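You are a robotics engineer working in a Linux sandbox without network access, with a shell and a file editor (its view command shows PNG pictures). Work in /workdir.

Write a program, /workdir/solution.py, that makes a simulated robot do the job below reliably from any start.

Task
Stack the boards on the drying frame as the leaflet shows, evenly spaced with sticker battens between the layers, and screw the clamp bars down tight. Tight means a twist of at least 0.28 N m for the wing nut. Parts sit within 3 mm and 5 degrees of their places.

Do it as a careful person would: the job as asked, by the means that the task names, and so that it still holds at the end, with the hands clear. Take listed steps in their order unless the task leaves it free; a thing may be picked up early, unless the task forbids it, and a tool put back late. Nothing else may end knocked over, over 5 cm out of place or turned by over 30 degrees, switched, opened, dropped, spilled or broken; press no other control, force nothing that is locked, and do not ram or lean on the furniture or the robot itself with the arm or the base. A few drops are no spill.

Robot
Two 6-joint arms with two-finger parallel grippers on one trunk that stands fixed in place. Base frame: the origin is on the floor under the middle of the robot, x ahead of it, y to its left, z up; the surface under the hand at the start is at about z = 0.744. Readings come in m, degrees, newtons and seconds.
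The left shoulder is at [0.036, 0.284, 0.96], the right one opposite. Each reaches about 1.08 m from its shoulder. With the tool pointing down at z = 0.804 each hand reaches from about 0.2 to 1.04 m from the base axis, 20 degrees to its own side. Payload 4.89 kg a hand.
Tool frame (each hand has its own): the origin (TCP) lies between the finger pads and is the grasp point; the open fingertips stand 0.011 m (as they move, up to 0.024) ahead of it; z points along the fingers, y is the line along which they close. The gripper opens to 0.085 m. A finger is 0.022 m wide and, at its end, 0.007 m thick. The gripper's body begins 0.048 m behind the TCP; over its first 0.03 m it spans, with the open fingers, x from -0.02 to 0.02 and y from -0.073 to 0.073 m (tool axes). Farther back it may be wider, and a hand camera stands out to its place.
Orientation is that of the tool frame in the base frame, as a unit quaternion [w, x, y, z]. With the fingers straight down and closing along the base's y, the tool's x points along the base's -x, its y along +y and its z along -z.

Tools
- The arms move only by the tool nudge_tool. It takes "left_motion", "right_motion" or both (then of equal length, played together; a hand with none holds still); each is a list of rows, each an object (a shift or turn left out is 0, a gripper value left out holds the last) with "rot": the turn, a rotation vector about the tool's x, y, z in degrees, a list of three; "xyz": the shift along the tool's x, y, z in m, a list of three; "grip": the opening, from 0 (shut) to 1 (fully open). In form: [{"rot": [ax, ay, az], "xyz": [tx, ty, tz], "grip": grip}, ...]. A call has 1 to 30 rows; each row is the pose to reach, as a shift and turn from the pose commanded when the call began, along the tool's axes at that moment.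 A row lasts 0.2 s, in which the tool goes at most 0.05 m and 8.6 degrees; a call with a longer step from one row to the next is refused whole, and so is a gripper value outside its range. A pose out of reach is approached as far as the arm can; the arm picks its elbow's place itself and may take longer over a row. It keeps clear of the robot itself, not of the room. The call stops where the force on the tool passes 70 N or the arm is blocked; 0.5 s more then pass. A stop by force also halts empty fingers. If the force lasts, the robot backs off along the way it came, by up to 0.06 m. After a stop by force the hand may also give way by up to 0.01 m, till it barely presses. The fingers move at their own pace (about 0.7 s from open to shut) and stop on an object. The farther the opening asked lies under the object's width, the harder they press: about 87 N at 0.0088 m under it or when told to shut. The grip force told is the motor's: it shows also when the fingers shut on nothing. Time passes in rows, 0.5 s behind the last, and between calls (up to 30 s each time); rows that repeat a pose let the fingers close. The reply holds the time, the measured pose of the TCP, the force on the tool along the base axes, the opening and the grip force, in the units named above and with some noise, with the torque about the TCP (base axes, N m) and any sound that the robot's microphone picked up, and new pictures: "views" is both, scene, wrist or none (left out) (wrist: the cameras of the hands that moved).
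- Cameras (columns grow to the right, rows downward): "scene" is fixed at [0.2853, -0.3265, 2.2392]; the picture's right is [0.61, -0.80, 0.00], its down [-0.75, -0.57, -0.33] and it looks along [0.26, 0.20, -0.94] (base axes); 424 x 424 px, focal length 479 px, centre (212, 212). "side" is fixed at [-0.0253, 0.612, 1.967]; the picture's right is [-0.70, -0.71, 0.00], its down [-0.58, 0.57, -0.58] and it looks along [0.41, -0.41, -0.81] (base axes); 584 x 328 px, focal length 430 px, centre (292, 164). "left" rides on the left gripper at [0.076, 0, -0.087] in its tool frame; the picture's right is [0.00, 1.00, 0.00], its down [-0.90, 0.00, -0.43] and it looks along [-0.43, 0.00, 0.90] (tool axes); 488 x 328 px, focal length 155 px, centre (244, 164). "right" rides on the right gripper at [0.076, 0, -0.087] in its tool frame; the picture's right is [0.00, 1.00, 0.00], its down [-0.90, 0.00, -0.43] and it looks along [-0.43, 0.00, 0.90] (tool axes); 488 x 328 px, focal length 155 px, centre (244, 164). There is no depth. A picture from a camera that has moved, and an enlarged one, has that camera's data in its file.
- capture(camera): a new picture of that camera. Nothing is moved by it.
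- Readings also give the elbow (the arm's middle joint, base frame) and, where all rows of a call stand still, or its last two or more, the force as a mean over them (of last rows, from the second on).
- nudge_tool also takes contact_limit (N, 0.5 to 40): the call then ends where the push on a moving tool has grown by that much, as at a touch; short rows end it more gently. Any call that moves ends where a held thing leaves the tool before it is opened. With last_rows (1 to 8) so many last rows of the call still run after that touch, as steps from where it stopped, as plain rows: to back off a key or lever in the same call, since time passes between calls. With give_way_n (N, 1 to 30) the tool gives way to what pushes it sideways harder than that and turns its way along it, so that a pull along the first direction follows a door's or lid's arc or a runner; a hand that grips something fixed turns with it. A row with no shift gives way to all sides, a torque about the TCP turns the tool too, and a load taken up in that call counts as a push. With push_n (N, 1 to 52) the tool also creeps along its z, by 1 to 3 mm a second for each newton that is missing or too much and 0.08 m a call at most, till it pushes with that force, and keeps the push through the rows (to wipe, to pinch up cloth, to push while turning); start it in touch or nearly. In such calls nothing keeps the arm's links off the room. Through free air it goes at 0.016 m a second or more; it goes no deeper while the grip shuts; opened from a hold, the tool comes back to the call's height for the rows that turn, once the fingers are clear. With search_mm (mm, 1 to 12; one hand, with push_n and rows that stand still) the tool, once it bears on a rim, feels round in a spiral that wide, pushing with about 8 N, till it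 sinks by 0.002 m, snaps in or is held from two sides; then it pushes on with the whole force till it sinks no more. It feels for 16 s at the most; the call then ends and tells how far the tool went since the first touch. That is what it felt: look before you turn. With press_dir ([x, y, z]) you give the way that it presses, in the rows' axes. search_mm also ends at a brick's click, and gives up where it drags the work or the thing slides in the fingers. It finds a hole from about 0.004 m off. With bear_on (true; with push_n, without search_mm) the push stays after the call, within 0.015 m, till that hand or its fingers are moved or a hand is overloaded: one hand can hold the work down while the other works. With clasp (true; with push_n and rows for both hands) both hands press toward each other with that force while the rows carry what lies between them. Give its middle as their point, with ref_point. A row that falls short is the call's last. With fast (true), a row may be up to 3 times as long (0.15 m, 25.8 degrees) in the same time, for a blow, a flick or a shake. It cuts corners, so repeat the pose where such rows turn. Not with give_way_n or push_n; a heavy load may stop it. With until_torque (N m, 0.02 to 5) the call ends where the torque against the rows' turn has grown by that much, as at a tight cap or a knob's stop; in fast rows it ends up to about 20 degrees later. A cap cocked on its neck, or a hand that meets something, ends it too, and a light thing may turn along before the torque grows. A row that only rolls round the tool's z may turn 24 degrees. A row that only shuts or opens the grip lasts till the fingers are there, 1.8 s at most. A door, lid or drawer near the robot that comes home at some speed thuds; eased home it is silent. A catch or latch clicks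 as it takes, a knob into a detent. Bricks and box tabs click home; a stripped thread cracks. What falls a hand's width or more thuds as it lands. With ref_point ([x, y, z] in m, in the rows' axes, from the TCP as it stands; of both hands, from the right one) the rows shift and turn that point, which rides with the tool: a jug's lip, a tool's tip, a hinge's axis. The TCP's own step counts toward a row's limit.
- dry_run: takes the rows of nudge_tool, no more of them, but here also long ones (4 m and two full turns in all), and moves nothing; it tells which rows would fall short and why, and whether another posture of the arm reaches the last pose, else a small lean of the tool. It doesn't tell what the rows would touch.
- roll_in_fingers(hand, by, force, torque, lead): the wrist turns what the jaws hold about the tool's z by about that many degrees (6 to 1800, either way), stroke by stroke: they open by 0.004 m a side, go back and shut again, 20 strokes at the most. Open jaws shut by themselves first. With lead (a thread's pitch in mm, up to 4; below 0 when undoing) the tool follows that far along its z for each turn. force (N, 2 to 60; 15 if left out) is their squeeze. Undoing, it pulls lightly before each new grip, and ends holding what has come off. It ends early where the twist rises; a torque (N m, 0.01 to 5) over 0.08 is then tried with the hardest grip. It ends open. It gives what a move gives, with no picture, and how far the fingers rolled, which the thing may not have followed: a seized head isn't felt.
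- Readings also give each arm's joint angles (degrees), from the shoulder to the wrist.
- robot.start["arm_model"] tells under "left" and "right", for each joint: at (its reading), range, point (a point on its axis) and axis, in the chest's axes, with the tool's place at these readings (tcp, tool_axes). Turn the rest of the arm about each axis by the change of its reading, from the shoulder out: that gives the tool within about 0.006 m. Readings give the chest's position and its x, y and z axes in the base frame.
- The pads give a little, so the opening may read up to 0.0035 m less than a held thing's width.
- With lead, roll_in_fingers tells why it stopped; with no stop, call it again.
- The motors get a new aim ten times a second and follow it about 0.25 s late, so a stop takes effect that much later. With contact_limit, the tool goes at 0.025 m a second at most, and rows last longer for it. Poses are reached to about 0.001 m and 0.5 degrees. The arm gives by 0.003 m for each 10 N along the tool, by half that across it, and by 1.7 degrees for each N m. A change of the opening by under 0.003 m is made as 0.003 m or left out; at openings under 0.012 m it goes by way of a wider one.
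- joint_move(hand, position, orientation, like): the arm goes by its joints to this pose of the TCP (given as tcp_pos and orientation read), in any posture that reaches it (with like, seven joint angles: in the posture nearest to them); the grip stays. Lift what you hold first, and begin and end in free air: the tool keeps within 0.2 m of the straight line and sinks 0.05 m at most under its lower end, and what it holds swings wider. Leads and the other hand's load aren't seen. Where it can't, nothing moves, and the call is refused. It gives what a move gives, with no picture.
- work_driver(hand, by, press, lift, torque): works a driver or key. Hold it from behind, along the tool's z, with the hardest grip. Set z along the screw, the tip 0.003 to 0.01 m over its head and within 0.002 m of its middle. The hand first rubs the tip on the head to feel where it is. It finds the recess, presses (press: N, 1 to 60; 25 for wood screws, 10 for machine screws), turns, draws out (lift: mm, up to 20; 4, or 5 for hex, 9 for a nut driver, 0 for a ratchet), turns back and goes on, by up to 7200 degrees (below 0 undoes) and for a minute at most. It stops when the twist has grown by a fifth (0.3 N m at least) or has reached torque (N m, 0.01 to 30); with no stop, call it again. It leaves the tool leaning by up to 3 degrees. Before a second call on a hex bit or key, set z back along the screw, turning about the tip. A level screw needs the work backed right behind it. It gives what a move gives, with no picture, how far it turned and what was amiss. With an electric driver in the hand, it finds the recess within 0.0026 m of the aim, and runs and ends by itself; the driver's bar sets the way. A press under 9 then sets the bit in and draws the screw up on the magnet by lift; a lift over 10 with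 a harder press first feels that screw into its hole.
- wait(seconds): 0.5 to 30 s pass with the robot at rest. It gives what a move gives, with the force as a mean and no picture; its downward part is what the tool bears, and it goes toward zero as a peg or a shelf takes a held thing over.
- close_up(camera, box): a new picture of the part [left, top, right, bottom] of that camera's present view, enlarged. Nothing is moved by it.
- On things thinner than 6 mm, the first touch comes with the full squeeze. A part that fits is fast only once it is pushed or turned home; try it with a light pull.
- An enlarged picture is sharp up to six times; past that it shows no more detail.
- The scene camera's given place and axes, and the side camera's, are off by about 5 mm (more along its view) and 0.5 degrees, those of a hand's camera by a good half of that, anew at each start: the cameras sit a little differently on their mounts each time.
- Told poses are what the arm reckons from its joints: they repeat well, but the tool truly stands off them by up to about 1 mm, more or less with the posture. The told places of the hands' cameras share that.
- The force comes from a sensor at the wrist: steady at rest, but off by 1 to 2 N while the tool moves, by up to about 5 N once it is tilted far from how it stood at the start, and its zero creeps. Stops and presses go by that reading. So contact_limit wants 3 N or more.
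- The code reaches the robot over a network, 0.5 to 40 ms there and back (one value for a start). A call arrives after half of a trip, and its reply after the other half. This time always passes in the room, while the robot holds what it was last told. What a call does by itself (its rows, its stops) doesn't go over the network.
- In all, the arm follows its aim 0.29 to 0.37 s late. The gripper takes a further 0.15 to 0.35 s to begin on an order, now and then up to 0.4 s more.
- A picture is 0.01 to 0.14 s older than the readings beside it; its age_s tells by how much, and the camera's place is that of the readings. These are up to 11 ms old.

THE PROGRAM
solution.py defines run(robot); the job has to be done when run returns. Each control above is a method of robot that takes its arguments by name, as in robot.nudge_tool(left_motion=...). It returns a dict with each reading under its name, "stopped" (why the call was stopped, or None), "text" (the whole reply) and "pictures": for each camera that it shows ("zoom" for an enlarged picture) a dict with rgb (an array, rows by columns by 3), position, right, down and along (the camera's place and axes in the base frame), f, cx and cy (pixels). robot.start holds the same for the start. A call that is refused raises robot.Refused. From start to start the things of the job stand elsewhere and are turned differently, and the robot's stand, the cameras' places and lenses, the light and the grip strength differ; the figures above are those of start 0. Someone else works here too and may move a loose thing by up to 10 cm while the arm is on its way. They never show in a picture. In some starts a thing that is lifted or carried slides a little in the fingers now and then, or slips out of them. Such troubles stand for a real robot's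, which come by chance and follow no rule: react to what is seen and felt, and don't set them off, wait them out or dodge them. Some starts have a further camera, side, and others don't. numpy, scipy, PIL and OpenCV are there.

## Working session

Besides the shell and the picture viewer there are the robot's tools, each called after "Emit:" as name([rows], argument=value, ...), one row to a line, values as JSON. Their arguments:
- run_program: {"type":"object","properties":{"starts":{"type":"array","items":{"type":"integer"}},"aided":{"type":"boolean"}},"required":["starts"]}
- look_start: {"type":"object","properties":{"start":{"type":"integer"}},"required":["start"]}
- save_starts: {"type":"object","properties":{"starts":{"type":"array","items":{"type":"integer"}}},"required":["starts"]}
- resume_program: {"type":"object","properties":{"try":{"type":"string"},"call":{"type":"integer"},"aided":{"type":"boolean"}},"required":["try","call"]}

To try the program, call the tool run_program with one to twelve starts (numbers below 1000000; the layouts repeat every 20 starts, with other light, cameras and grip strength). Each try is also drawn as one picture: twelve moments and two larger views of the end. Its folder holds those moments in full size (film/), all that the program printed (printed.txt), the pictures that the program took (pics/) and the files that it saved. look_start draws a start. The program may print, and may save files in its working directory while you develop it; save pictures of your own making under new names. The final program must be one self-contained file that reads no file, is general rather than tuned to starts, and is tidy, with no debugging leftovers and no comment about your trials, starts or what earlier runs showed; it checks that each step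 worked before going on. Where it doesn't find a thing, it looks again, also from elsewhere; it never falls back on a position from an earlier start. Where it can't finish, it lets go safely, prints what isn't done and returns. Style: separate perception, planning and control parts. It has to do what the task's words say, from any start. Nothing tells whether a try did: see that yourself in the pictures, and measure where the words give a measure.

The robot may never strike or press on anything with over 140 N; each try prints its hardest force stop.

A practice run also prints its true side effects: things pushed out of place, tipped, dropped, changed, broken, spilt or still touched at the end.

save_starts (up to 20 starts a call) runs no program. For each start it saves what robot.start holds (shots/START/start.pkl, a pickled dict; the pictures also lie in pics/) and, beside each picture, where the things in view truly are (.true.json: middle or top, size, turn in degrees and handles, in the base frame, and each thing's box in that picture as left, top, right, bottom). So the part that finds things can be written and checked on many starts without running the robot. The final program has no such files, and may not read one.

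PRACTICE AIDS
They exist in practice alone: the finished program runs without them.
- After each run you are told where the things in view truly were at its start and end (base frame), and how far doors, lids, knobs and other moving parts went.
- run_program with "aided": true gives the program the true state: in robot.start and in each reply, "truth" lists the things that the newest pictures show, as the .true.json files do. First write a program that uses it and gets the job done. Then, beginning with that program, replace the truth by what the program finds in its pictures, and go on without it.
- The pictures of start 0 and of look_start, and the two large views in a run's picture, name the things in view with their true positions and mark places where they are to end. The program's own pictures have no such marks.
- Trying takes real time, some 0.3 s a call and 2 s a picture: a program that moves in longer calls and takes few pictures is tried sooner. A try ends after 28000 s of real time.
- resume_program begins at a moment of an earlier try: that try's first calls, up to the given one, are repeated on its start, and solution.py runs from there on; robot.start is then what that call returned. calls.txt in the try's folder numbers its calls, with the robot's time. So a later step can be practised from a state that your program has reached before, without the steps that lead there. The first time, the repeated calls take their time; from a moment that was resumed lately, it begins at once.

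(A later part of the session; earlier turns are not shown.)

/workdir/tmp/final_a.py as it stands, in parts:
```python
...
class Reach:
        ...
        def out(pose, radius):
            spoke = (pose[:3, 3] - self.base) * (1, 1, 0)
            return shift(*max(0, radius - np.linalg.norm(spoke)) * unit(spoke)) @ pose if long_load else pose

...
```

View /workdir/runs/038_start306/film.png

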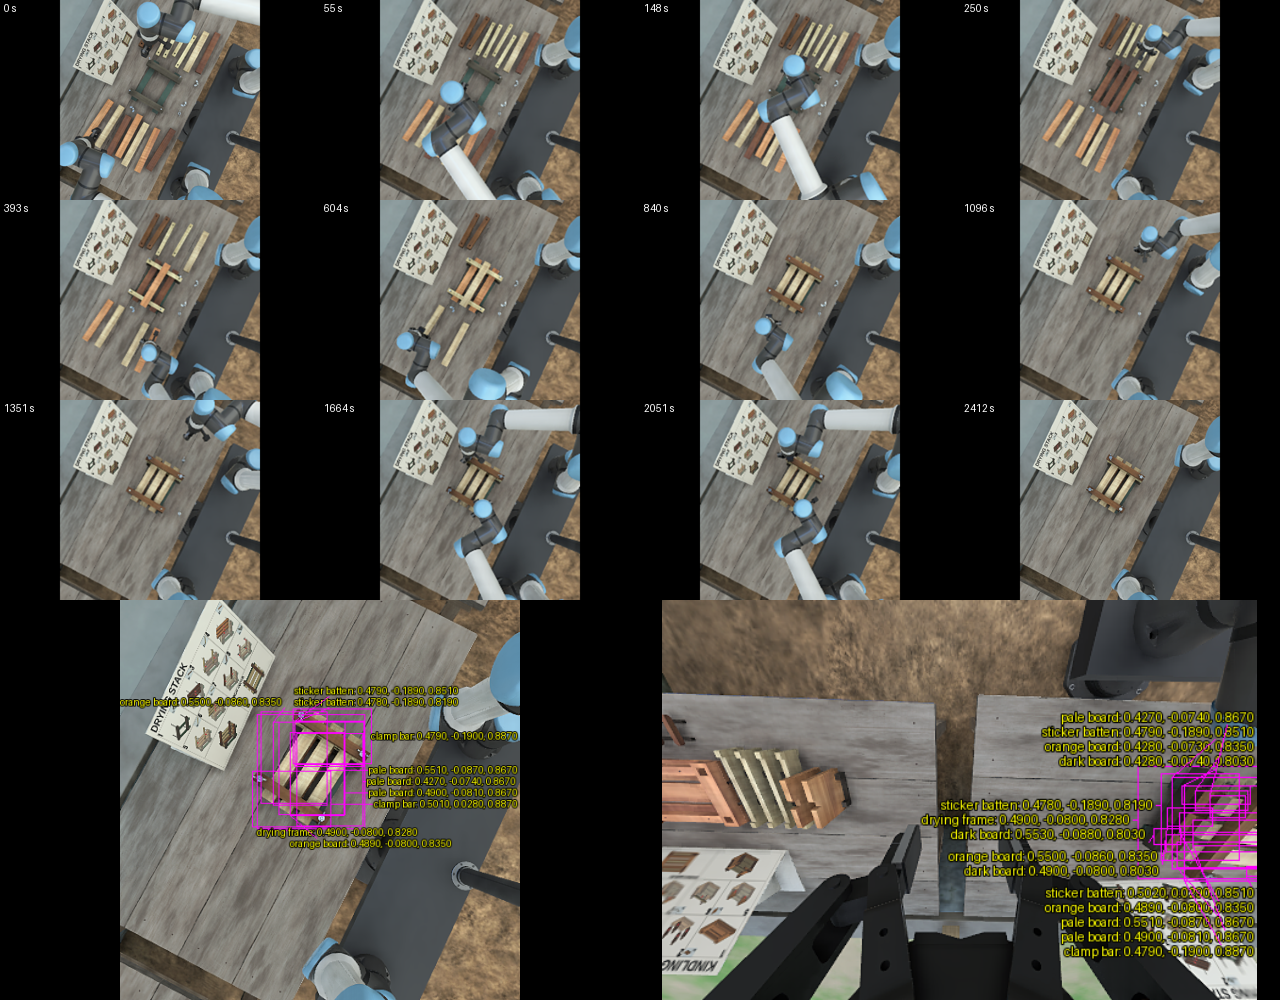

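Emit:
run_program(starts=[400,401,402,403,404,405,407,408])

```text
start 400: the program ran to its end; ended at 1560 s after 788 calls; force stops 0; side effects: none; picture: runs/039_start400/film.png
truly, at the start (base frame, m): drying frame middle [0.654, -0.04, 0.824], turned -84.0 degrees; dark board middle [0.386, 0.262, 0.753], turned -79.0 degrees; dark board middle [0.67, 0.352, 0.753], turned -80.0 degrees; dark board middle [0.496, -0.377, 0.753], turned -81.0 degrees; sticker batten middle [0.627, -0.377, 0.751], turned -86.0 degrees; sticker batten middle [0.681, -0.371, 0.751], turned -80.0 degrees; orange board middle [0.462, 0.275, 0.753], turned -79.0 degrees; orange board middle [0.608, 0.308, 0.753], turned -82.0 degrees; orange board middle [0.878, 0.271, 0.753], turned -93.0 degrees; sticker batten middle [0.731, -0.359, 0.751], turned -80.0 degrees; sticker batten middle [0.779, -0.335, 0.751], turned -81.0 degrees; pale board middle [0.537, 0.31, 0.753], turned -82.0 degrees; pale board middle [0.755, 0.352, 0.753], turned -78.0 degrees; pale board middle [0.56, -0.392, 0.753], turned -81.0 degrees; clamp bar middle [0.838, -0.371, 0.755], turned -82.0 degrees; clamp bar middle [0.913, -0.382, 0.755], turned -80.0 degrees
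truly, at the end (base frame, m): drying frame middle [0.654, -0.04, 0.824], turned -84.0 degrees; dark board middle [0.717, -0.033, 0.799], turned -84.0 degrees; dark board middle [0.654, -0.04, 0.799], turned -84.0 degrees; dark board middle [0.592, -0.047, 0.799], turned -84.0 degrees; sticker batten middle [0.643, 0.07, 0.847], turned 6.0 degrees; sticker batten middle [0.666, -0.149, 0.847], turned -174.0 degrees; orange board middle [0.593, -0.047, 0.831], turned -84.0 degrees; orange board middle [0.655, -0.04, 0.831], turned -84.0 degrees; orange board middle [0.716, -0.034, 0.831], turned -84.0 degrees; sticker batten middle [0.642, 0.069, 0.815], turned 6.0 degrees; sticker batten middle [0.667, -0.149, 0.815], turned 6.0 degrees; pale board middle [0.593, -0.047, 0.863], turned -84.0 degrees; pale board middle [0.716, -0.034, 0.863], turned -84.0 degrees; pale board middle [0.654, -0.04, 0.863], turned -84.0 degrees; clamp bar middle [0.667, -0.15, 0.883], turned -174.0 degrees; clamp bar middle [0.643, 0.069, 0.883], turned 6.0 degrees
Setback: the dark board is no longer where it was
Giving up: no wing nut was found that the fingers can get at
Not done. Not in place: wing nut. Wing nuts not tight: 4.

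start 401: the program ran to its end; ended at 2991 s after 1418 calls; force stops 0; side effects: none; picture: runs/039_start401/film.png
truly, at the start (base frame, m): drying frame middle [0.482, 0.153, 0.821], turned -84.0 degrees; dark board middle [0.247, 0.472, 0.75], turned -88.0 degrees; dark board middle [0.538, 0.506, 0.75], turned -83.0 degrees; dark board middle [0.355, -0.261, 0.75], turned -82.0 degrees; sticker batten middle [0.481, -0.201, 0.748], turned -85.0 degrees; sticker batten middle [0.526, -0.169, 0.748], turned -81.0 degrees; orange board middle [0.329, 0.465, 0.75], turned -83.0 degrees; orange board middle [0.463, 0.489, 0.75], turned -83.0 degrees; orange board middle [0.7, 0.558, 0.75], turned -79.0 degrees; sticker batten middle [0.585, -0.181, 0.748], turned -88.0 degrees; sticker batten middle [0.643, -0.174, 0.748], turned -83.0 degrees; pale board middle [0.393, 0.507, 0.75], turned 95.0 degrees; pale board middle [0.616, 0.512, 0.75], turned -81.0 degrees; pale board middle [0.42, -0.216, 0.75], turned -85.0 degrees; clamp bar middle [0.691, -0.125, 0.752], turned 95.0 degrees; clamp bar middle [0.758, -0.135, 0.752], turned -77.0 degrees
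truly, at the end (base frame, m): drying frame middle [0.482, 0.153, 0.821], turned -85.0 degrees; dark board middle [0.544, 0.159, 0.796], turned 96.0 degrees; dark board middle [0.483, 0.153, 0.796], turned -85.0 degrees; dark board middle [0.421, 0.147, 0.796], turned -85.0 degrees; sticker batten middle [0.471, 0.262, 0.844], turned 5.0 degrees; sticker batten middle [0.491, 0.044, 0.812], turned 5.0 degrees; orange board middle [0.42, 0.147, 0.828], turned -85.0 degrees; orange board middle [0.481, 0.153, 0.828], turned -84.0 degrees; orange board middle [0.543, 0.159, 0.828], turned -84.0 degrees; sticker batten middle [0.492, 0.044, 0.844], turned 6.0 degrees; sticker batten middle [0.472, 0.263, 0.812], turned 5.0 degrees; pale board middle [0.482, 0.152, 0.86], turned 95.0 degrees; pale board middle [0.544, 0.158, 0.86], turned -84.0 degrees; pale board middle [0.419, 0.147, 0.86], turned -85.0 degrees; clamp bar middle [0.494, 0.044, 0.88], turned -175.0 degrees; clamp bar middle [0.471, 0.262, 0.88], turned 5.0 degrees
Setback: a pose was out of the right arm's reach
Setback: a pose was out of the right arm's reach
Setback: a pose was out of the right arm's reach
Setback: a pose was out of the right arm's reach
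Setback: a pose was out of the right arm's reach
Setback: a pose was out of the right arm's reach
Setback: the sticker batten slipped out of the fingers
Setback: the sticker batten is no longer where it was
Setback: the pale board slipped out of the fingers
Setback: the pale board slipped out of the fingers
The stack is built and all wing nuts are tight.

start 402: the program ran to its end; ended at 2309 s after 1084 calls; force stops 0; side effects: none; picture: runs/039_start402/film.png
truly, at the start (base frame, m): drying frame middle [0.667, -0.024, 0.819], turned -91.0 degrees; dark board middle [0.476, 0.349, 0.749], turned -95.0 degrees; dark board middle [0.779, 0.31, 0.749], turned -91.0 degrees; dark board middle [0.458, -0.443, 0.749], turned -93.0 degrees; sticker batten middle [0.603, -0.374, 0.747], turned 86.0 degrees; sticker batten middle [0.675, -0.35, 0.747], turned -92.0 degrees; orange board middle [0.554, 0.375, 0.749], turned 92.0 degrees; orange board middle [0.696, 0.301, 0.749], turned -95.0 degrees; orange board middle [0.931, 0.332, 0.749], turned -93.0 degrees; sticker batten middle [0.724, -0.38, 0.747], turned -89.0 degrees; sticker batten middle [0.772, -0.393, 0.747], turned -92.0 degrees; pale board middle [0.624, 0.295, 0.749], turned -90.0 degrees; pale board middle [0.843, 0.277, 0.749], turned -89.0 degrees; pale board middle [0.53, -0.409, 0.749], turned -87.0 degrees; clamp bar middle [0.824, -0.39, 0.751], turned -92.0 degrees; clamp bar middle [0.881, -0.351, 0.751], turned -91.0 degrees
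truly, at the end (base frame, m): drying frame middle [0.668, -0.024, 0.819], turned -91.0 degrees; dark board middle [0.668, -0.024, 0.794], turned -91.0 degrees; dark board middle [0.73, -0.025, 0.794], turned -91.0 degrees; dark board middle [0.606, -0.022, 0.794], turned -91.0 degrees; sticker batten middle [0.671, 0.086, 0.81], turned 179.0 degrees; sticker batten middle [0.666, -0.133, 0.81], turned 179.0 degrees; orange board middle [0.606, -0.022, 0.826], turned 89.0 degrees; orange board middle [0.668, -0.024, 0.826], turned -91.0 degrees; orange board middle [0.729, -0.026, 0.826], turned -92.0 degrees; sticker batten middle [0.665, -0.133, 0.842], turned -2.0 degrees; sticker batten middle [0.67, 0.086, 0.842], turned -1.0 degrees; pale board middle [0.668, -0.024, 0.858], turned -91.0 degrees; pale board middle [0.605, -0.022, 0.858], turned -91.0 degrees; pale board middle [0.73, -0.027, 0.858], turned -92.0 degrees; clamp bar middle [0.669, 0.085, 0.878], turned -1.0 degrees; clamp bar middle [0.665, -0.133, 0.878], turned 178.0 degrees
The stack is built and all wing nuts are tight.

start 403: the program ran to its end; ended at 2174 s after 1052 calls; force stops 0; side effects: none; picture: runs/039_start403/film.png
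truly, at the start (base frame, m): drying frame middle [0.647, 0.017, 0.819], turned -83.0 degrees; dark board middle [0.353, 0.389, 0.748], turned 101.0 degrees; dark board middle [0.667, 0.417, 0.748], turned -83.0 degrees; dark board middle [0.452, -0.394, 0.748], turned -85.0 degrees; sticker batten middle [0.57, -0.314, 0.746], turned -81.0 degrees; sticker batten middle [0.645, -0.302, 0.746], turned -82.0 degrees; orange board middle [0.442, 0.323, 0.748], turned -86.0 degrees; orange board middle [0.604, 0.351, 0.748], turned -86.0 degrees; orange board middle [0.832, 0.418, 0.748], turned -85.0 degrees; sticker batten middle [0.69, -0.307, 0.746], turned -84.0 degrees; sticker batten middle [0.736, -0.276, 0.746], turned -83.0 degrees; pale board middle [0.521, 0.392, 0.748], turned -79.0 degrees; pale board middle [0.764, 0.352, 0.748], turned -80.0 degrees; pale board middle [0.515, -0.382, 0.748], turned -86.0 degrees; clamp bar middle [0.809, -0.322, 0.75], turned -84.0 degrees; clamp bar middle [0.853, -0.215, 0.75], turned 98.0 degrees
truly, at the end (base frame, m): drying frame middle [0.647, 0.018, 0.819], turned -84.0 degrees; dark board middle [0.646, 0.018, 0.794], turned 96.0 degrees; dark board middle [0.586, 0.011, 0.794], turned -84.0 degrees; dark board middle [0.709, 0.025, 0.794], turned -84.0 degrees; sticker batten middle [0.635, 0.128, 0.842], turned 6.0 degrees; sticker batten middle [0.634, 0.127, 0.81], turned 6.0 degrees; orange board middle [0.584, 0.011, 0.826], turned -84.0 degrees; orange board middle [0.646, 0.018, 0.826], turned -84.0 degrees; orange board middle [0.708, 0.025, 0.826], turned -83.0 degrees; sticker batten middle [0.659, -0.091, 0.841], turned -174.0 degrees; sticker batten middle [0.659, -0.091, 0.81], turned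 -174.0 degrees; pale board middle [0.585, 0.01, 0.858], turned -84.0 degrees; pale board middle [0.646, 0.018, 0.858], turned -84.0 degrees; pale board middle [0.709, 0.025, 0.858], turned -84.0 degrees; clamp bar middle [0.635, 0.126, 0.878], turned 6.0 degrees; clamp bar middle [0.66, -0.092, 0.877], turned -174.0 degrees
Setback: the dark board is no longer where it was
Setback: a pose was out of the left arm's reach
The stack is built and all wing nuts are tight.

start 404: the program ran to its end; ended at 2334 s after 1172 calls; force stops 0; side effects: none; picture: runs/039_start404/film.png
truly, at the start (base frame, m): drying frame middle [0.692, -0.032, 0.814], turned -105.0 degrees; dark board middle [0.53, 0.344, 0.743], turned -102.0 degrees; dark board middle [0.849, 0.293, 0.743], turned -102.0 degrees; dark board middle [0.388, -0.359, 0.743], turned -100.0 degrees; sticker batten middle [0.54, -0.325, 0.741], turned -104.0 degrees; sticker batten middle [0.589, -0.377, 0.741], turned -104.0 degrees; orange board middle [0.619, 0.339, 0.743], turned -108.0 degrees; orange board middle [0.762, 0.283, 0.743], turned -110.0 degrees; orange board middle [0.953, 0.12, 0.743], turned -104.0 degrees; sticker batten middle [0.642, -0.352, 0.741], turned -101.0 degrees; sticker batten middle [0.685, -0.368, 0.741], turned -103.0 degrees; pale board middle [0.688, 0.309, 0.743], turned -102.0 degrees; pale board middle [0.91, 0.264, 0.743], turned -102.0 degrees; pale board middle [0.485, -0.318, 0.743], turned -103.0 degrees; clamp bar middle [0.743, -0.421, 0.745], turned -110.0 degrees; clamp bar middle [0.879, -0.429, 0.745], turned -91.0 degrees
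truly, at the end (base frame, m): drying frame middle [0.692, -0.032, 0.814], turned -106.0 degrees; dark board middle [0.693, -0.032, 0.789], turned -105.0 degrees; dark board middle [0.633, -0.015, 0.789], turned -106.0 degrees; dark board middle [0.752, -0.047, 0.789], turned -105.0 degrees; sticker batten middle [0.722, 0.074, 0.805], turned -15.0 degrees; sticker batten middle [0.722, 0.074, 0.837], turned -15.0 degrees; orange board middle [0.752, -0.048, 0.821], turned -106.0 degrees; orange board middle [0.632, -0.015, 0.821], turned -105.0 degrees; orange board middle [0.692, -0.031, 0.821], turned -106.0 degrees; sticker batten middle [0.663, -0.137, 0.805], turned -16.0 degrees; sticker batten middle [0.664, -0.138, 0.837], turned -15.0 degrees; pale board middle [0.693, -0.032, 0.853], turned -105.0 degrees; pale board middle [0.752, -0.049, 0.853], turned -105.0 degrees; pale board middle [0.632, -0.015, 0.853], turned -106.0 degrees; clamp bar middle [0.663, -0.138, 0.873], turned -15.0 degrees; clamp bar middle [0.721, 0.073, 0.873], turned -16.0 degrees
Setback: the wing nut slipped out of the fingers
The stack is built and all wing nuts are tight.

start 405: the program ran to its end; ended at 2301 s after 1132 calls; force stops 0; side effects: none; picture: runs/039_start405/film.png
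truly, at the start (base frame, m): drying frame middle [0.631, -0.016, 0.813], turned -79.0 degrees; dark board middle [0.329, 0.285, 0.742], turned -79.0 degrees; dark board middle [0.635, 0.324, 0.742], turned -76.0 degrees; dark board middle [0.481, -0.437, 0.742], turned -72.0 degrees; sticker batten middle [0.646, -0.413, 0.74], turned -77.0 degrees; sticker batten middle [0.69, -0.364, 0.74], turned -79.0 degrees; orange board middle [0.41, 0.278, 0.742], turned -77.0 degrees; orange board middle [0.556, 0.329, 0.742], turned -74.0 degrees; orange board middle [0.764, 0.387, 0.742], turned -82.0 degrees; sticker batten middle [0.73, -0.342, 0.74], turned -77.0 degrees; sticker batten middle [0.783, -0.33, 0.74], turned -77.0 degrees; pale board middle [0.463, 0.323, 0.742], turned -78.0 degrees; pale board middle [0.698, 0.328, 0.742], turned -78.0 degrees; pale board middle [0.573, -0.394, 0.742], turned -76.0 degrees; clamp bar middle [0.832, -0.319, 0.744], turned -79.0 degrees; clamp bar middle [0.87, -0.216, 0.744], turned 103.0 degrees
truly, at the end (base frame, m): drying frame middle [0.632, -0.016, 0.813], turned -80.0 degrees; dark board middle [0.632, -0.016, 0.788], turned -80.0 degrees; dark board middle [0.571, -0.027, 0.788], turned -80.0 degrees; dark board middle [0.694, -0.006, 0.788], turned -80.0 degrees; sticker batten middle [0.613, 0.093, 0.836], turned 10.0 degrees; sticker batten middle [0.65, -0.123, 0.836], turned -170.0 degrees; orange board middle [0.57, -0.027, 0.82], turned -80.0 degrees; orange board middle [0.631, -0.016, 0.82], turned -80.0 degrees; orange board middle [0.693, -0.005, 0.82], turned -79.0 degrees; sticker batten middle [0.652, -0.124, 0.804], turned -170.0 degrees; sticker batten middle [0.612, 0.092, 0.804],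 turned 10.0 degrees; pale board middle [0.571, -0.027, 0.852], turned -80.0 degrees; pale board middle [0.632, -0.017, 0.852], turned -80.0 degrees; pale board middle [0.692, -0.006, 0.852], turned -80.0 degrees; clamp bar middle [0.613, 0.092, 0.872], turned 10.0 degrees; clamp bar middle [0.652, -0.124, 0.872], turned 10.0 degrees
Setback: the sticker batten slipped out of the fingers
The stack is built and all wing nuts are tight.

start 407: the program ran to its end; ended at 2148 s after 1058 calls; force stops 0; side effects: none; picture: runs/039_start407/film.png
truly, at the start (base frame, m): drying frame middle [0.662, -0.065, 0.811], turned -90.0 degrees; dark board middle [0.48, 0.334, 0.74], turned -107.0 degrees; dark board middle [0.771, 0.271, 0.74], turned -99.0 degrees; dark board middle [0.358, -0.363, 0.74], turned -98.0 degrees; sticker batten middle [0.504, -0.351, 0.738], turned -103.0 degrees; sticker batten middle [0.549, -0.403, 0.738], turned -103.0 degrees; orange board middle [0.551, 0.3, 0.74], turned -100.0 degrees; orange board middle [0.69, 0.297, 0.74], turned -100.0 degrees; orange board middle [0.936, 0.28, 0.74], turned -99.0 degrees; sticker batten middle [0.604, -0.398, 0.738], turned -96.0 degrees; sticker batten middle [0.671, -0.425, 0.738], turned -99.0 degrees; pale board middle [0.624, 0.287, 0.74], turned -100.0 degrees; pale board middle [0.846, 0.303, 0.74], turned -100.0 degrees; pale board middle [0.44, -0.372, 0.74], turned -101.0 degrees; clamp bar middle [0.732, -0.4, 0.742], turned -98.0 degrees; clamp bar middle [0.781, -0.427, 0.742], turned -100.0 degrees
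truly, at the end (base frame, m): drying frame middle [0.662, -0.066, 0.811], turned -91.0 degrees; dark board middle [0.661, -0.066, 0.786], turned -91.0 degrees; dark board middle [0.6, -0.065, 0.786], turned -91.0 degrees; dark board middle [0.724, -0.067, 0.786], turned -91.0 degrees; sticker batten middle [0.661, -0.176, 0.802], turned 179.0 degrees; sticker batten middle [0.66, -0.176, 0.834], turned 179.0 degrees; orange board middle [0.6, -0.066, 0.818], turned -91.0 degrees; orange board middle [0.662, -0.067, 0.818], turned -91.0 degrees; orange board middle [0.724, -0.068, 0.818], turned -91.0 degrees; sticker batten middle [0.664, 0.043, 0.802], turned -1.0 degrees; sticker batten middle [0.664, 0.043, 0.834], turned -1.0 degrees; pale board middle [0.662, -0.067, 0.85], turned -91.0 degrees; pale board middle [0.724, -0.068, 0.85], turned -91.0 degrees; pale board middle [0.599, -0.065, 0.849], turned -91.0 degrees; clamp bar middle [0.66, -0.176, 0.87], turned 179.0 degrees; clamp bar middle [0.662, 0.043, 0.869], turned -1.0 degrees
Setback: the dark board is no longer where it was
Setback: the dark board slipped out of the fingers
Setback: the orange board slipped out of the fingers
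Setback: the sticker batten slipped out of the fingers
Setback: the wing nut slipped out of the fingers
The stack is built and all wing nuts are tight.

start 408: the program ran to its end; ended at 2330 s after 1153 calls; force stops 0; side effects: none; picture: runs/039_start408/film.png
truly, at the start (base frame, m): drying frame middle [0.518, 0.0, 0.81], turned -98.0 degrees; dark board middle [0.306, 0.356, 0.739], turned -93.0 degrees; dark board middle [0.607, 0.338, 0.739], turned -91.0 degrees; dark board middle [0.244, -0.346, 0.739], turned -93.0 degrees; sticker batten middle [0.39, -0.313, 0.737], turned -92.0 degrees; sticker batten middle [0.461, -0.319, 0.737], turned -89.0 degrees; orange board middle [0.387, 0.359, 0.739], turned -92.0 degrees; orange board middle [0.522, 0.392, 0.739], turned -94.0 degrees; orange board middle [0.755, 0.308, 0.739], turned -95.0 degrees; sticker batten middle [0.513, -0.312, 0.737], turned -93.0 degrees; sticker batten middle [0.554, -0.341, 0.737], turned -95.0 degrees; pale board middle [0.452, 0.368, 0.739], turned -93.0 degrees; pale board middle [0.679, 0.339, 0.739], turned -92.0 degrees; pale board middle [0.322, -0.338, 0.739], turned -89.0 degrees; clamp bar middle [0.618, -0.331, 0.741], turned -94.0 degrees; clamp bar middle [0.737, -0.311, 0.741], turned -78.0 degrees
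truly, at the end (base frame, m): drying frame middle [0.518, 0.001, 0.81], turned -98.0 degrees; dark board middle [0.518, 0.0, 0.785], turned -98.0 degrees; dark board middle [0.457, 0.01, 0.785], turned -99.0 degrees; dark board middle [0.579, -0.008, 0.785], turned 81.0 degrees; sticker batten middle [0.502, -0.108, 0.833], turned -8.0 degrees; sticker batten middle [0.534, 0.11, 0.801], turned -8.0 degrees; orange board middle [0.518, 0.001, 0.817], turned -98.0 degrees; orange board middle [0.58, -0.008, 0.817], turned -98.0 degrees; orange board middle [0.457, 0.009, 0.817], turned -99.0 degrees; sticker batten middle [0.502, -0.108, 0.801], turned -8.0 degrees; sticker batten middle [0.534, 0.11, 0.833], turned -8.0 degrees; pale board middle [0.517, 0.001, 0.849], turned -98.0 degrees; pale board middle [0.455, 0.01, 0.849], turned -98.0 degrees; pale board middle [0.579, -0.007, 0.849], turned -99.0 degrees; clamp bar middle [0.503, -0.108, 0.869], turned -8.0 degrees; clamp bar middle [0.533, 0.109, 0.869], turned -9.0 degrees
The stack is built and all wing nuts are tight.
```

View /workdir/runs/039_start400/film.png

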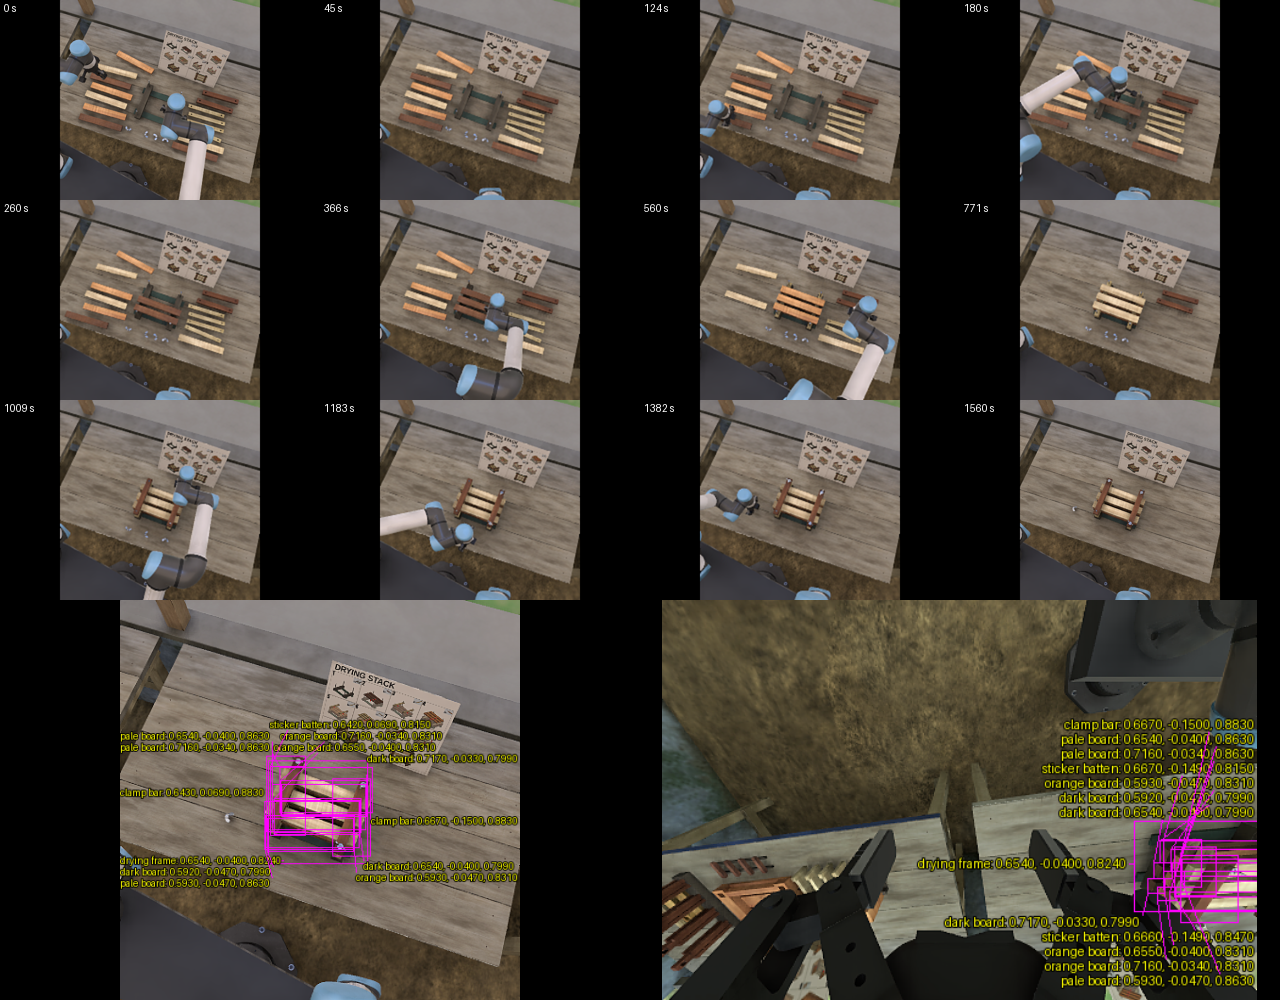

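```bash
cd /workdir && ls runs/039_start400 runs/039_start400/film && ls runs/039_start400/pics | wc -l && ls runs/039_start400/pics | tail -70 | grep png | tr '\n' ' '; cat dev/pic.py; cat dev/rv.py; cat dev/build.sh
```

```text
runs/039_start400:
calls.txt
film
film.png
pics
printed.txt
solution.py

runs/039_start400/film:
00_0s.png
01_45s.png
02_124s.png
03_180s.png
04_260s.png
05_366s.png
06_560s.png
07_771s.png
08_1009s.png
09_1183s.png
10_1382s.png
11_1560s.png
468
724_zoom.png 725_zoom.png 730_zoom.png 771_zoom.png 773_zoom.png 775_zoom.png 778_zoom.png 782_zoom.png 784_zoom.png 787_zoom.png 795_zoom.png 797_zoom.png 799_zoom.png 800_zoom.png 801_zoom.png 802_zoom.png 805_zoom.png 807_zoom.png 809_zoom.png 811_zoom.png 813_zoom.png 816_zoom.png 819_zoom.png 821_zoom.png 823_zoom.png 825_zoom.png 827_zoom.png 829_zoom.png 831_zoom.png 833_zoom.png 835_zoom.png 838_zoom.png 840_zoom.png 842_zoom.png 844_zoom.png #!/usr/bin/env python3
# pic.py run cols width index...   (index = call count as in out.txt; the close_up at or before it)
import sys,pickle,glob,cv2,numpy as np
run=glob.glob(f'/workdir/runs/{sys.argv[1]}')[0]; cols,w=int(sys.argv[2]),int(sys.argv[3])
_,R=pickle.load(open(run+'/rec.pkl','rb')); F=sorted(glob.glob(run+'/pics/*_zoom.png'),key=lambda f:int(f.split('/')[-1].split('_')[0]))
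idx=[i+1 for i,r in enumerate(R) if r[0]=='close_up' and not isinstance(r[2],str)]
F=F[-len(idx):]; ims=[]
for a in sys.argv[4:]:
    ks=[k for k,i in enumerate(idx) if int(a.split('-')[0])<=i<=int(a.split('-')[1])] if '-' in a else [max(k for k,i in enumerate(idx) if i<=int(a))]
    for k in ks:
        im=cv2.imread(F[k]); im=cv2.resize(im,None,fx=w/im.shape[1],fy=w/im.shape[1],interpolation=cv2.INTER_CUBIC); cv2.putText(im,str(idx[k]),(2,14),0,0.5,(0,255,255)); ims.append(im)
h=max(i.shape[0] for i in ims); out=np.zeros((h*-(-len(ims)//cols),w*cols,3),np.uint8)
for n,i in enumerate(ims): out[n//cols*h:n//cols*h+i.shape[0],n%cols*w:n%cols*w+i.shape[1]]=i
cv2.imwrite('/workdir/tmp/a.png',out)
exec(open('/workdir/dev/off.py').read())
import re
def log(*a): print(*a)
def delta(a,b):
    d=inverse(a)@b; return f'{np.round(d[:3,3]*1000,1)}mm {np.round(rotation_vector(d),2)}deg'
class Run:
    def __init__(s,name):
        s.dir=f'/workdir/runs/{name}'; s.S,s.R=pickle.load(open(s.dir+'/rec.pkl','rb')); s.out=open(s.dir+'/out.txt').read().split('\n')
        F=sorted(glob.glob(s.dir+'/pics/*_zoom.png'),key=lambda f:int(f.split('/')[-1].split('_')[0]))
        idx=[i+1 for i,r in enumerate(s.R) if r[0]=='close_up' and not isinstance(r[2],str)]
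        s.F=dict(zip(idx,F[-len(idx):])); s.corr={'scene':np.eye(4)}
        for l in s.out:
            if 'calibrated' in l:
                a=[np.array(x.split(),float) for x in re.findall(r'\[([-\d\. e]+)\]',l)]
                s.corr[l.split()[3]]=shift(*a[1])@turn(*a[2]); s.table=a[0][2]
                s.frame=Body(FRAME,shift(*a[0])@turn(z=float(re.findall(r'\] (-?[\d\.]+) \[',l)[0])))
    def tool(s,call,h=None):
        n,k,r=s.R[call-1]; h=h or k['camera']
        while f'{h}_tcp_pos' not in r: call-=1; r=s.R[call-1][2]
        w,x,y,z=r[f'{h}_orientation']; return make_pose(r[f'{h}_tcp_pos'],Rotation.from_quat([x,y,z,w]).as_matrix()),r[f'{h}_finger_gap']
    def view(s,call):
        n,k,r=s.R[call-1]; p=dict(r['pictures']['zoom']); p['rgb']=cv2.imread(s.F[call])[:,:,::-1]; h=k['camera']; sc=[]
        if h!='scene': t,g=s.tool(call); sc=[Body(jaws_shape(round(g,3)),t)]
        return View(p,s.corr[h],sc)
    def lines(s,pat): return [(int(l[1:].split()[0]),l) for l in s.out if re.search(pat,l)]
#!/bin/bash
cd /workdir; cat src/*.py dev/debug.py $1 > solution.py; python3 -c "import solution"
```

```bash
cd /workdir && cat > dev/pp.py <<'E'
#!/usr/bin/env python3
# pp.py run cols width from to : montage of a clean run's pictures by file number
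import sys,glob,cv2,numpy as np
run=glob.glob(f'/workdir/runs/{sys.argv[1]}')[0]; cols,w=int(sys.argv[2]),int(sys.argv[3]); ims=[]
F={int(f.split('/')[-1].split('_')[0]):f for f in glob.glob(run+'/pics/*_zoom.png')}
for a in sys.argv[4:]:
    lo,hi=(a.split('-')*2)[:2]
    for k in sorted(F):
        if int(lo)<=k<=int(hi):
            im=cv2.imread(F[k]); s=min(w/im.shape[1],w*0.672/im.shape[0]); im=cv2.resize(im,None,fx=s,fy=s,interpolation=cv2.INTER_CUBIC); cv2.putText(im,str(k),(2,14),0,0.5,(0,255,255)); ims.append(im)
h=max(i.shape[0] for i in ims); out=np.zeros((h*-(-len(ims)//cols),w*cols,3),np.uint8)
for n,i in enumerate(ims): out[n//cols*h:n//cols*h+i.shape[0],n%cols*w:n%cols*w+i.shape[1]]=i
cv2.imwrite('/workdir/tmp/a.png',out)
E
python3 dev/pp.py 039_start400 5 280 795-844; cat runs/039_start400/pics/797_zoom.json; ls runs/039_start400/pics | grep 797
```

```text
{"position": [0.4653, 0.2625, 1.0592], "right": [-0.4748, 0.8801, 0.0027], "down": [0.7931, 0.4265, 0.4347], "along": [0.3814, 0.2085, -0.9006], "f": 931.9, "cx": 421.7, "cy": 567.7, "age_s": 0.037}797_zoom.json
797_zoom.png
```

View /workdir/tmp/a.png

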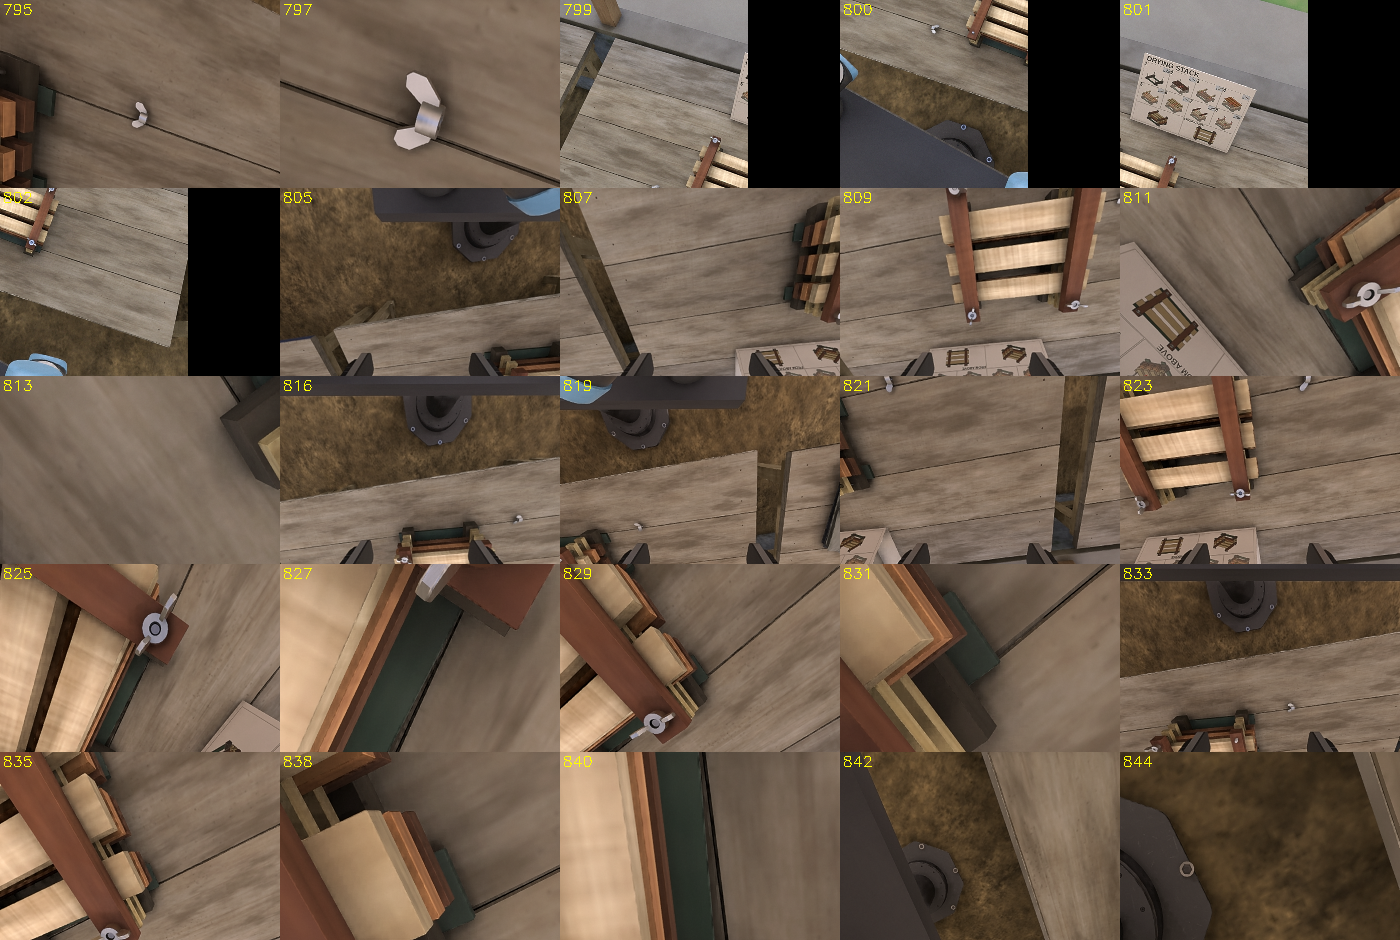

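```bash
cd /workdir && cat src/d_see.py && grep -n "^def \|^class " src/e_find.py
```

```text
# ======================================================================================
# Perception: fitting models to the edges in pictures
# ======================================================================================

class View:
    """A picture with its camera's pose, and the bodies that screen parts of it."""

    def __init__(self, picture, correction=np.eye(4), screens=()):
        self.image = cv2.GaussianBlur(picture["rgb"].astype(np.float32), (0, 0), 0.8)
        left, _, right = np.linalg.svd(np.c_[picture["right"], picture["down"], picture["along"]])
        self.pose = make_pose(picture["position"], left @ right) @ correction
        self.focal = picture["f"]
        self.centre = np.array([picture["cx"], picture["cy"]]) - 0.5
        self.size = np.array(self.image.shape[1::-1])
        self.screens = list(screens)

    @property
    def eye(self):
        return self.pose[:3, 3]

    def project(self, points):
        seen = apply(inverse(self.pose), points)
        return seen[:, :2] / np.maximum(seen[:, 2:], 1e-3) * self.focal + self.centre

    def shows(self, points, others=()):
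        pixels = self.project(points)
        shown = ((pixels > 3) & (pixels < self.size - 4)).all(1)
        for body, margin in [(screen, 0.003) for screen in self.screens] + [(other, -0.0007) for other in others]:
            shown[shown] = ~body.hides(points[shown], self.eye, margin)
        return shown

    def covered_by(self, bodies, shade=lambda body: 1.0):
        """A picture that has the shade of the uppermost body at each pixel, and 0 where there is none."""
        cover = np.zeros(self.image.shape[:2], np.float32)
        for body in sorted(bodies, key=lambda body: body.bottom):
            for prism in body.shape.prisms:
                pixels = self.project(apply(body.pose, prism.corners))
                if np.abs(pixels).max() < 5000:
                    cv2.fillConvexPoly(cover, cv2.convexHull(np.int32(np.rint(pixels))), shade(body))
        return cover

    def sample(self, pixels):
        """The colours at a two-dimensional array of pixels."""
        pixels = np.clip(pixels, -1, self.size).astype(np.float32)
        return cv2.remap(self.image, pixels, None, cv2.INTER_CUBIC, borderMode=cv2.BORDER_REPLICATE)

    def corrected(self, correction):
        view = copy.copy(self)
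        view.pose = self.pose @ correction
        return view


class EdgeTrace:
    """The picture's contrast across a body's visible edges, and how the edges move with the unknowns.

    The twelve unknowns are a step of the body and a step of the camera, each in units of its freedom.
    """
    STEP = 0.5

    def __init__(self, view, body, others, freedom, spread):
        index = body.shape.edges_seen_from(apply(inverse(body.pose), view.eye))
        index = index[view.shows(apply(body.pose, body.shape.points[index]), others)]
        self.count = len(index)
        if not self.count:
            return
        to_camera = inverse(view.pose) @ body.pose
        self.points = body.shape.points[index]
        self.crosswise = np.abs(body.shape.tangents[index, 1]) > 0.9
        seen = apply(to_camera, self.points)
        pixels = view.project(apply(body.pose, self.points))
        along = unit(view.project(apply(body.pose, self.points + 1e-4 * body.shape.tangents[index])) - pixels)
        across = along[:, ::-1] * (-1, 1)
        self.pixels_per_metre = view.focal / seen[:, 2]
        pull = np.c_[across, -(across * seen[:, :2]).sum(1) / seen[:, 2]] * self.pixels_per_metre[:, None]
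        own = pull @ to_camera[:3, :3]
        self.slopes = np.c_[own, np.radians(np.cross(self.points, own)),
                            -pull, -np.radians(np.cross(seen, pull))] @ freedom
        self.reach = int(np.clip(2.5 * spread * np.percentile(np.linalg.norm(self.slopes, axis=1), 85), 2, 60))
        offsets = np.arange(-self.reach - 2, self.reach + 2.1, self.STEP)
        lines = pixels[:, None] + offsets[:, None] * across[:, None]
        colours = np.mean([view.sample(lines + aside * along[:, None]) for aside in (-1.5, 0, 1.5)], axis=0)
        before, after = colours[:, :-4], colours[:, 4:]
        brightness = ndimage.maximum_filter1d(np.linalg.norm(after + before, axis=2) / 2, 13, axis=1)
        self.contrast = np.linalg.norm(after - before, axis=2) / (0.85 * brightness + 40)
        self.offsets = offsets[2:-2]

    def merits(self, steps, slack):
        """How much contrast the edges would lie on after each step; slack is a share of the reach."""
        merit = self.contrast / (self.contrast + 0.1)
        merit = ndimage.gaussian_filter1d(merit, slack * self.reach / self.STEP, axis=1, mode="constant")
        merit[:, [0, -1]] = 0
        columns = np.rint((steps @ self.slopes.T - self.offsets[0]) / self.STEP).astype(int)
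        return merit[np.arange(self.count), np.clip(columns, 0, len(self.offsets) - 1)].sum(1)

    def nearest_edges(self):
        """For each point the offset of the likeliest edge in pixels, and its distinctness from 0 to 1."""
        before, here, after = self.contrast[:, :-2], self.contrast[:, 1:-1], self.contrast[:, 2:]
        offsets = self.offsets[1:-1]
        appeal = np.sqrt(here) * np.exp(-(offsets / self.reach) ** 2) * ((here >= before) & (here > after))
        best = np.arange(self.count), appeal.argmax(1)
        bend = np.minimum(before[best] - 2 * here[best] + after[best], -1e-9)
        between = np.clip((before[best] - after[best]) / (2 * bend), -1, 1)
        distinct = np.clip((here[best] - 0.015) / 0.04, 0, 1) * (appeal[best] > 0)
        return offsets[best[1]] + self.STEP * between, distinct


@dataclass
class Fit:
    body: Body
    correction: np.ndarray = None  # of the camera's pose
    support: float = 0.0  # the share of the visible edges that the pictures bear out
    end_support: float = 0.0  # the same for the edges that run along the body's width
    strength: float = 0.0  # how much contrast the edges lie on, from 0 to 1

    @property
    def quality(self):
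        return 0.8 * self.support + 0.2 * self.end_support


def fit_edges(views, body, freedom, others=(), camera_freedom=np.zeros(6), search=True, level=False):
    """Moves a body, and the camera if that is free, till its edges lie on those in the pictures.

    A freedom holds the likely errors along and about the body's or the camera's own axes;
    with `level`, the body's are along and about those of the base.
    """
    axes = body.pose[:3, :3].T if level else np.eye(3)
    freedom = block_diag(axes, axes, np.eye(6)) * np.r_[freedom, camera_freedom]
    total, correction = np.zeros(12), np.eye(4)
    for stage, spread in enumerate((1.0, 0.3, 0.15, 0.05)):
        traces = [EdgeTrace(view.corrected(correction), body, others, freedom, spread) for view in views]
        traces = [trace for trace in traces if trace.count]
        if sum(trace.count for trace in traces) < 15:
            return Fit(body, correction)
        if stage == 0 and search:
            step = searched_step(traces)
        else:
            step, borne_out = solved_step(traces, total)
        total += step
        body = body.at(body.pose @ step_pose((freedom @ step)[:6]))
        correction = correction @ step_pose((freedom @ step)[6:])
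    ends = borne_out[np.hstack([trace.crosswise for trace in traces])]
    strength = sum(trace.merits(step[None], 0.1)[0] for trace in traces) / len(borne_out)
    return Fit(body, correction, borne_out.mean(), ends.mean() if len(ends) > 5 else 1.0, strength)


def searched_step(traces):
    scatter = np.random.default_rng(0).normal(size=(2500, 12)) * np.any(traces[0].slopes, axis=0)
    best = scatter[0] = np.zeros(12)
    for spread in (1.0, 0.35, 0.12):
        steps = best + spread * scatter
        merits = sum(trace.merits(steps, 0.06 * spread) for trace in traces)
        best = steps[np.argmax(merits * np.exp(-0.005 * (steps ** 2).sum(1)))]
    return best


def solved_step(traces, total):
    slopes = np.vstack([trace.slopes for trace in traces])
    offsets, distinct = np.hstack([trace.nearest_edges() for trace in traces])
    leeway = np.hstack([0.5 + 0.0002 * trace.pixels_per_metre for trace in traces])
    reach = np.hstack([np.full(trace.count, trace.reach) for trace in traces])
    step = np.zeros(12)
    for _ in range(8):
        weights = distinct / (1 + ((offsets - slopes @ step) / np.maximum(0.7 * leeway, reach / 5)) ** 2)
        step = np.linalg.solve(slopes.T @ (slopes * weights[:, None]) + np.eye(12),
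                               slopes.T @ (weights * offsets) - total)
    return step, distinct * (np.abs(offsets - slopes @ step) < 1.6 * leeway)


def refit(view, body, freedom, others=()):
    """Fits a body near where it is expected, and searches more widely if that does not convince."""
    fit = fit_edges([view], body, freedom, others)
    for widening in (2, 4):
        if fit.support < 0.82 or fit.end_support < 0.5:
            wider = fit_edges([view], body, np.multiply(freedom, widening), others).body
            fit = max(fit, fit_edges([view], wider, freedom, others), key=lambda fit: fit.quality)
    return fit


def freedom_of(level=0.0, height=0.0, yaw=0.0, tilt=0.0):
    return np.array([level, level, height, tilt, tilt, yaw])


def calibrate_camera(views, frame):
    """The frame's pose and a hand camera's mounting error, from views of the frame from several sides."""
    singles = [fit_edges([view], frame, freedom_of(0.008, 0.007, 1.0)).body for view in views]
    singles = [fit_edges([view], body, freedom_of(0.002, 0.004, 0.5, 0.3)).body for view, body in zip(views, singles)]
    rows = np.vstack([np.c_[np.eye(3), -view.pose[:3, :3]] for view in views] + [0.05 * np.eye(6)[3:]])
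    places = np.hstack([body.position for body in singles] + [np.zeros(3)])
    solution = np.linalg.lstsq(rows, places, rcond=None)[0]
    yaw = heading(np.median([body.pose[:3, 0] for body in singles], axis=0))
    fit = Fit(frame.at(shift(*solution[:3]) @ turn(z=yaw)), shift(*solution[3:]))
    for _ in range(2):
        before = fit.correction
        fit = fit_edges([view.corrected(before) for view in views], fit.body, freedom_of(0.001, 0.002, 0.3),
                        camera_freedom=freedom_of(0.001, 0.002, 0.3, 0.3), search=False)
        fit.correction = before @ fit.correction
    return fit
10:class TopMap:
73:def commonest(colours):
81:def area_round(position, radius):
85:def find_frame(views, area, table):
100:def find_leaflet(view, area, table):
121:def plank_score(kind):
136:def top_face(body):
140:def share_shown(views, body, others=()):
145:def colours_at(views, points, others=()):
150:def share_like(colours, colour):
155:def both_ends_seen(views, body, colour, others=()):
169:class Palette:
204:class Find:
211:def find_planks(views, area, table, palette, others=()):
234:def without_overlaps(finds):
242:class WoodCloud:
272:def plank_along(kind, ends, roll=0.0):
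279:def fit_fallen_plank(views, kind, lines, known):
289:def find_fallen_plank(views, last, area, table, palette, known):
318:def small_things(top):
328:def likeliest_rest(view, spot, floor, others):
342:def fit_resting_nut(view, nut, others):
349:def find_nuts(views, area, floor, others, likely):
360:def settle_nut(steep_view, slant_view, nut, sinkings, others):
```

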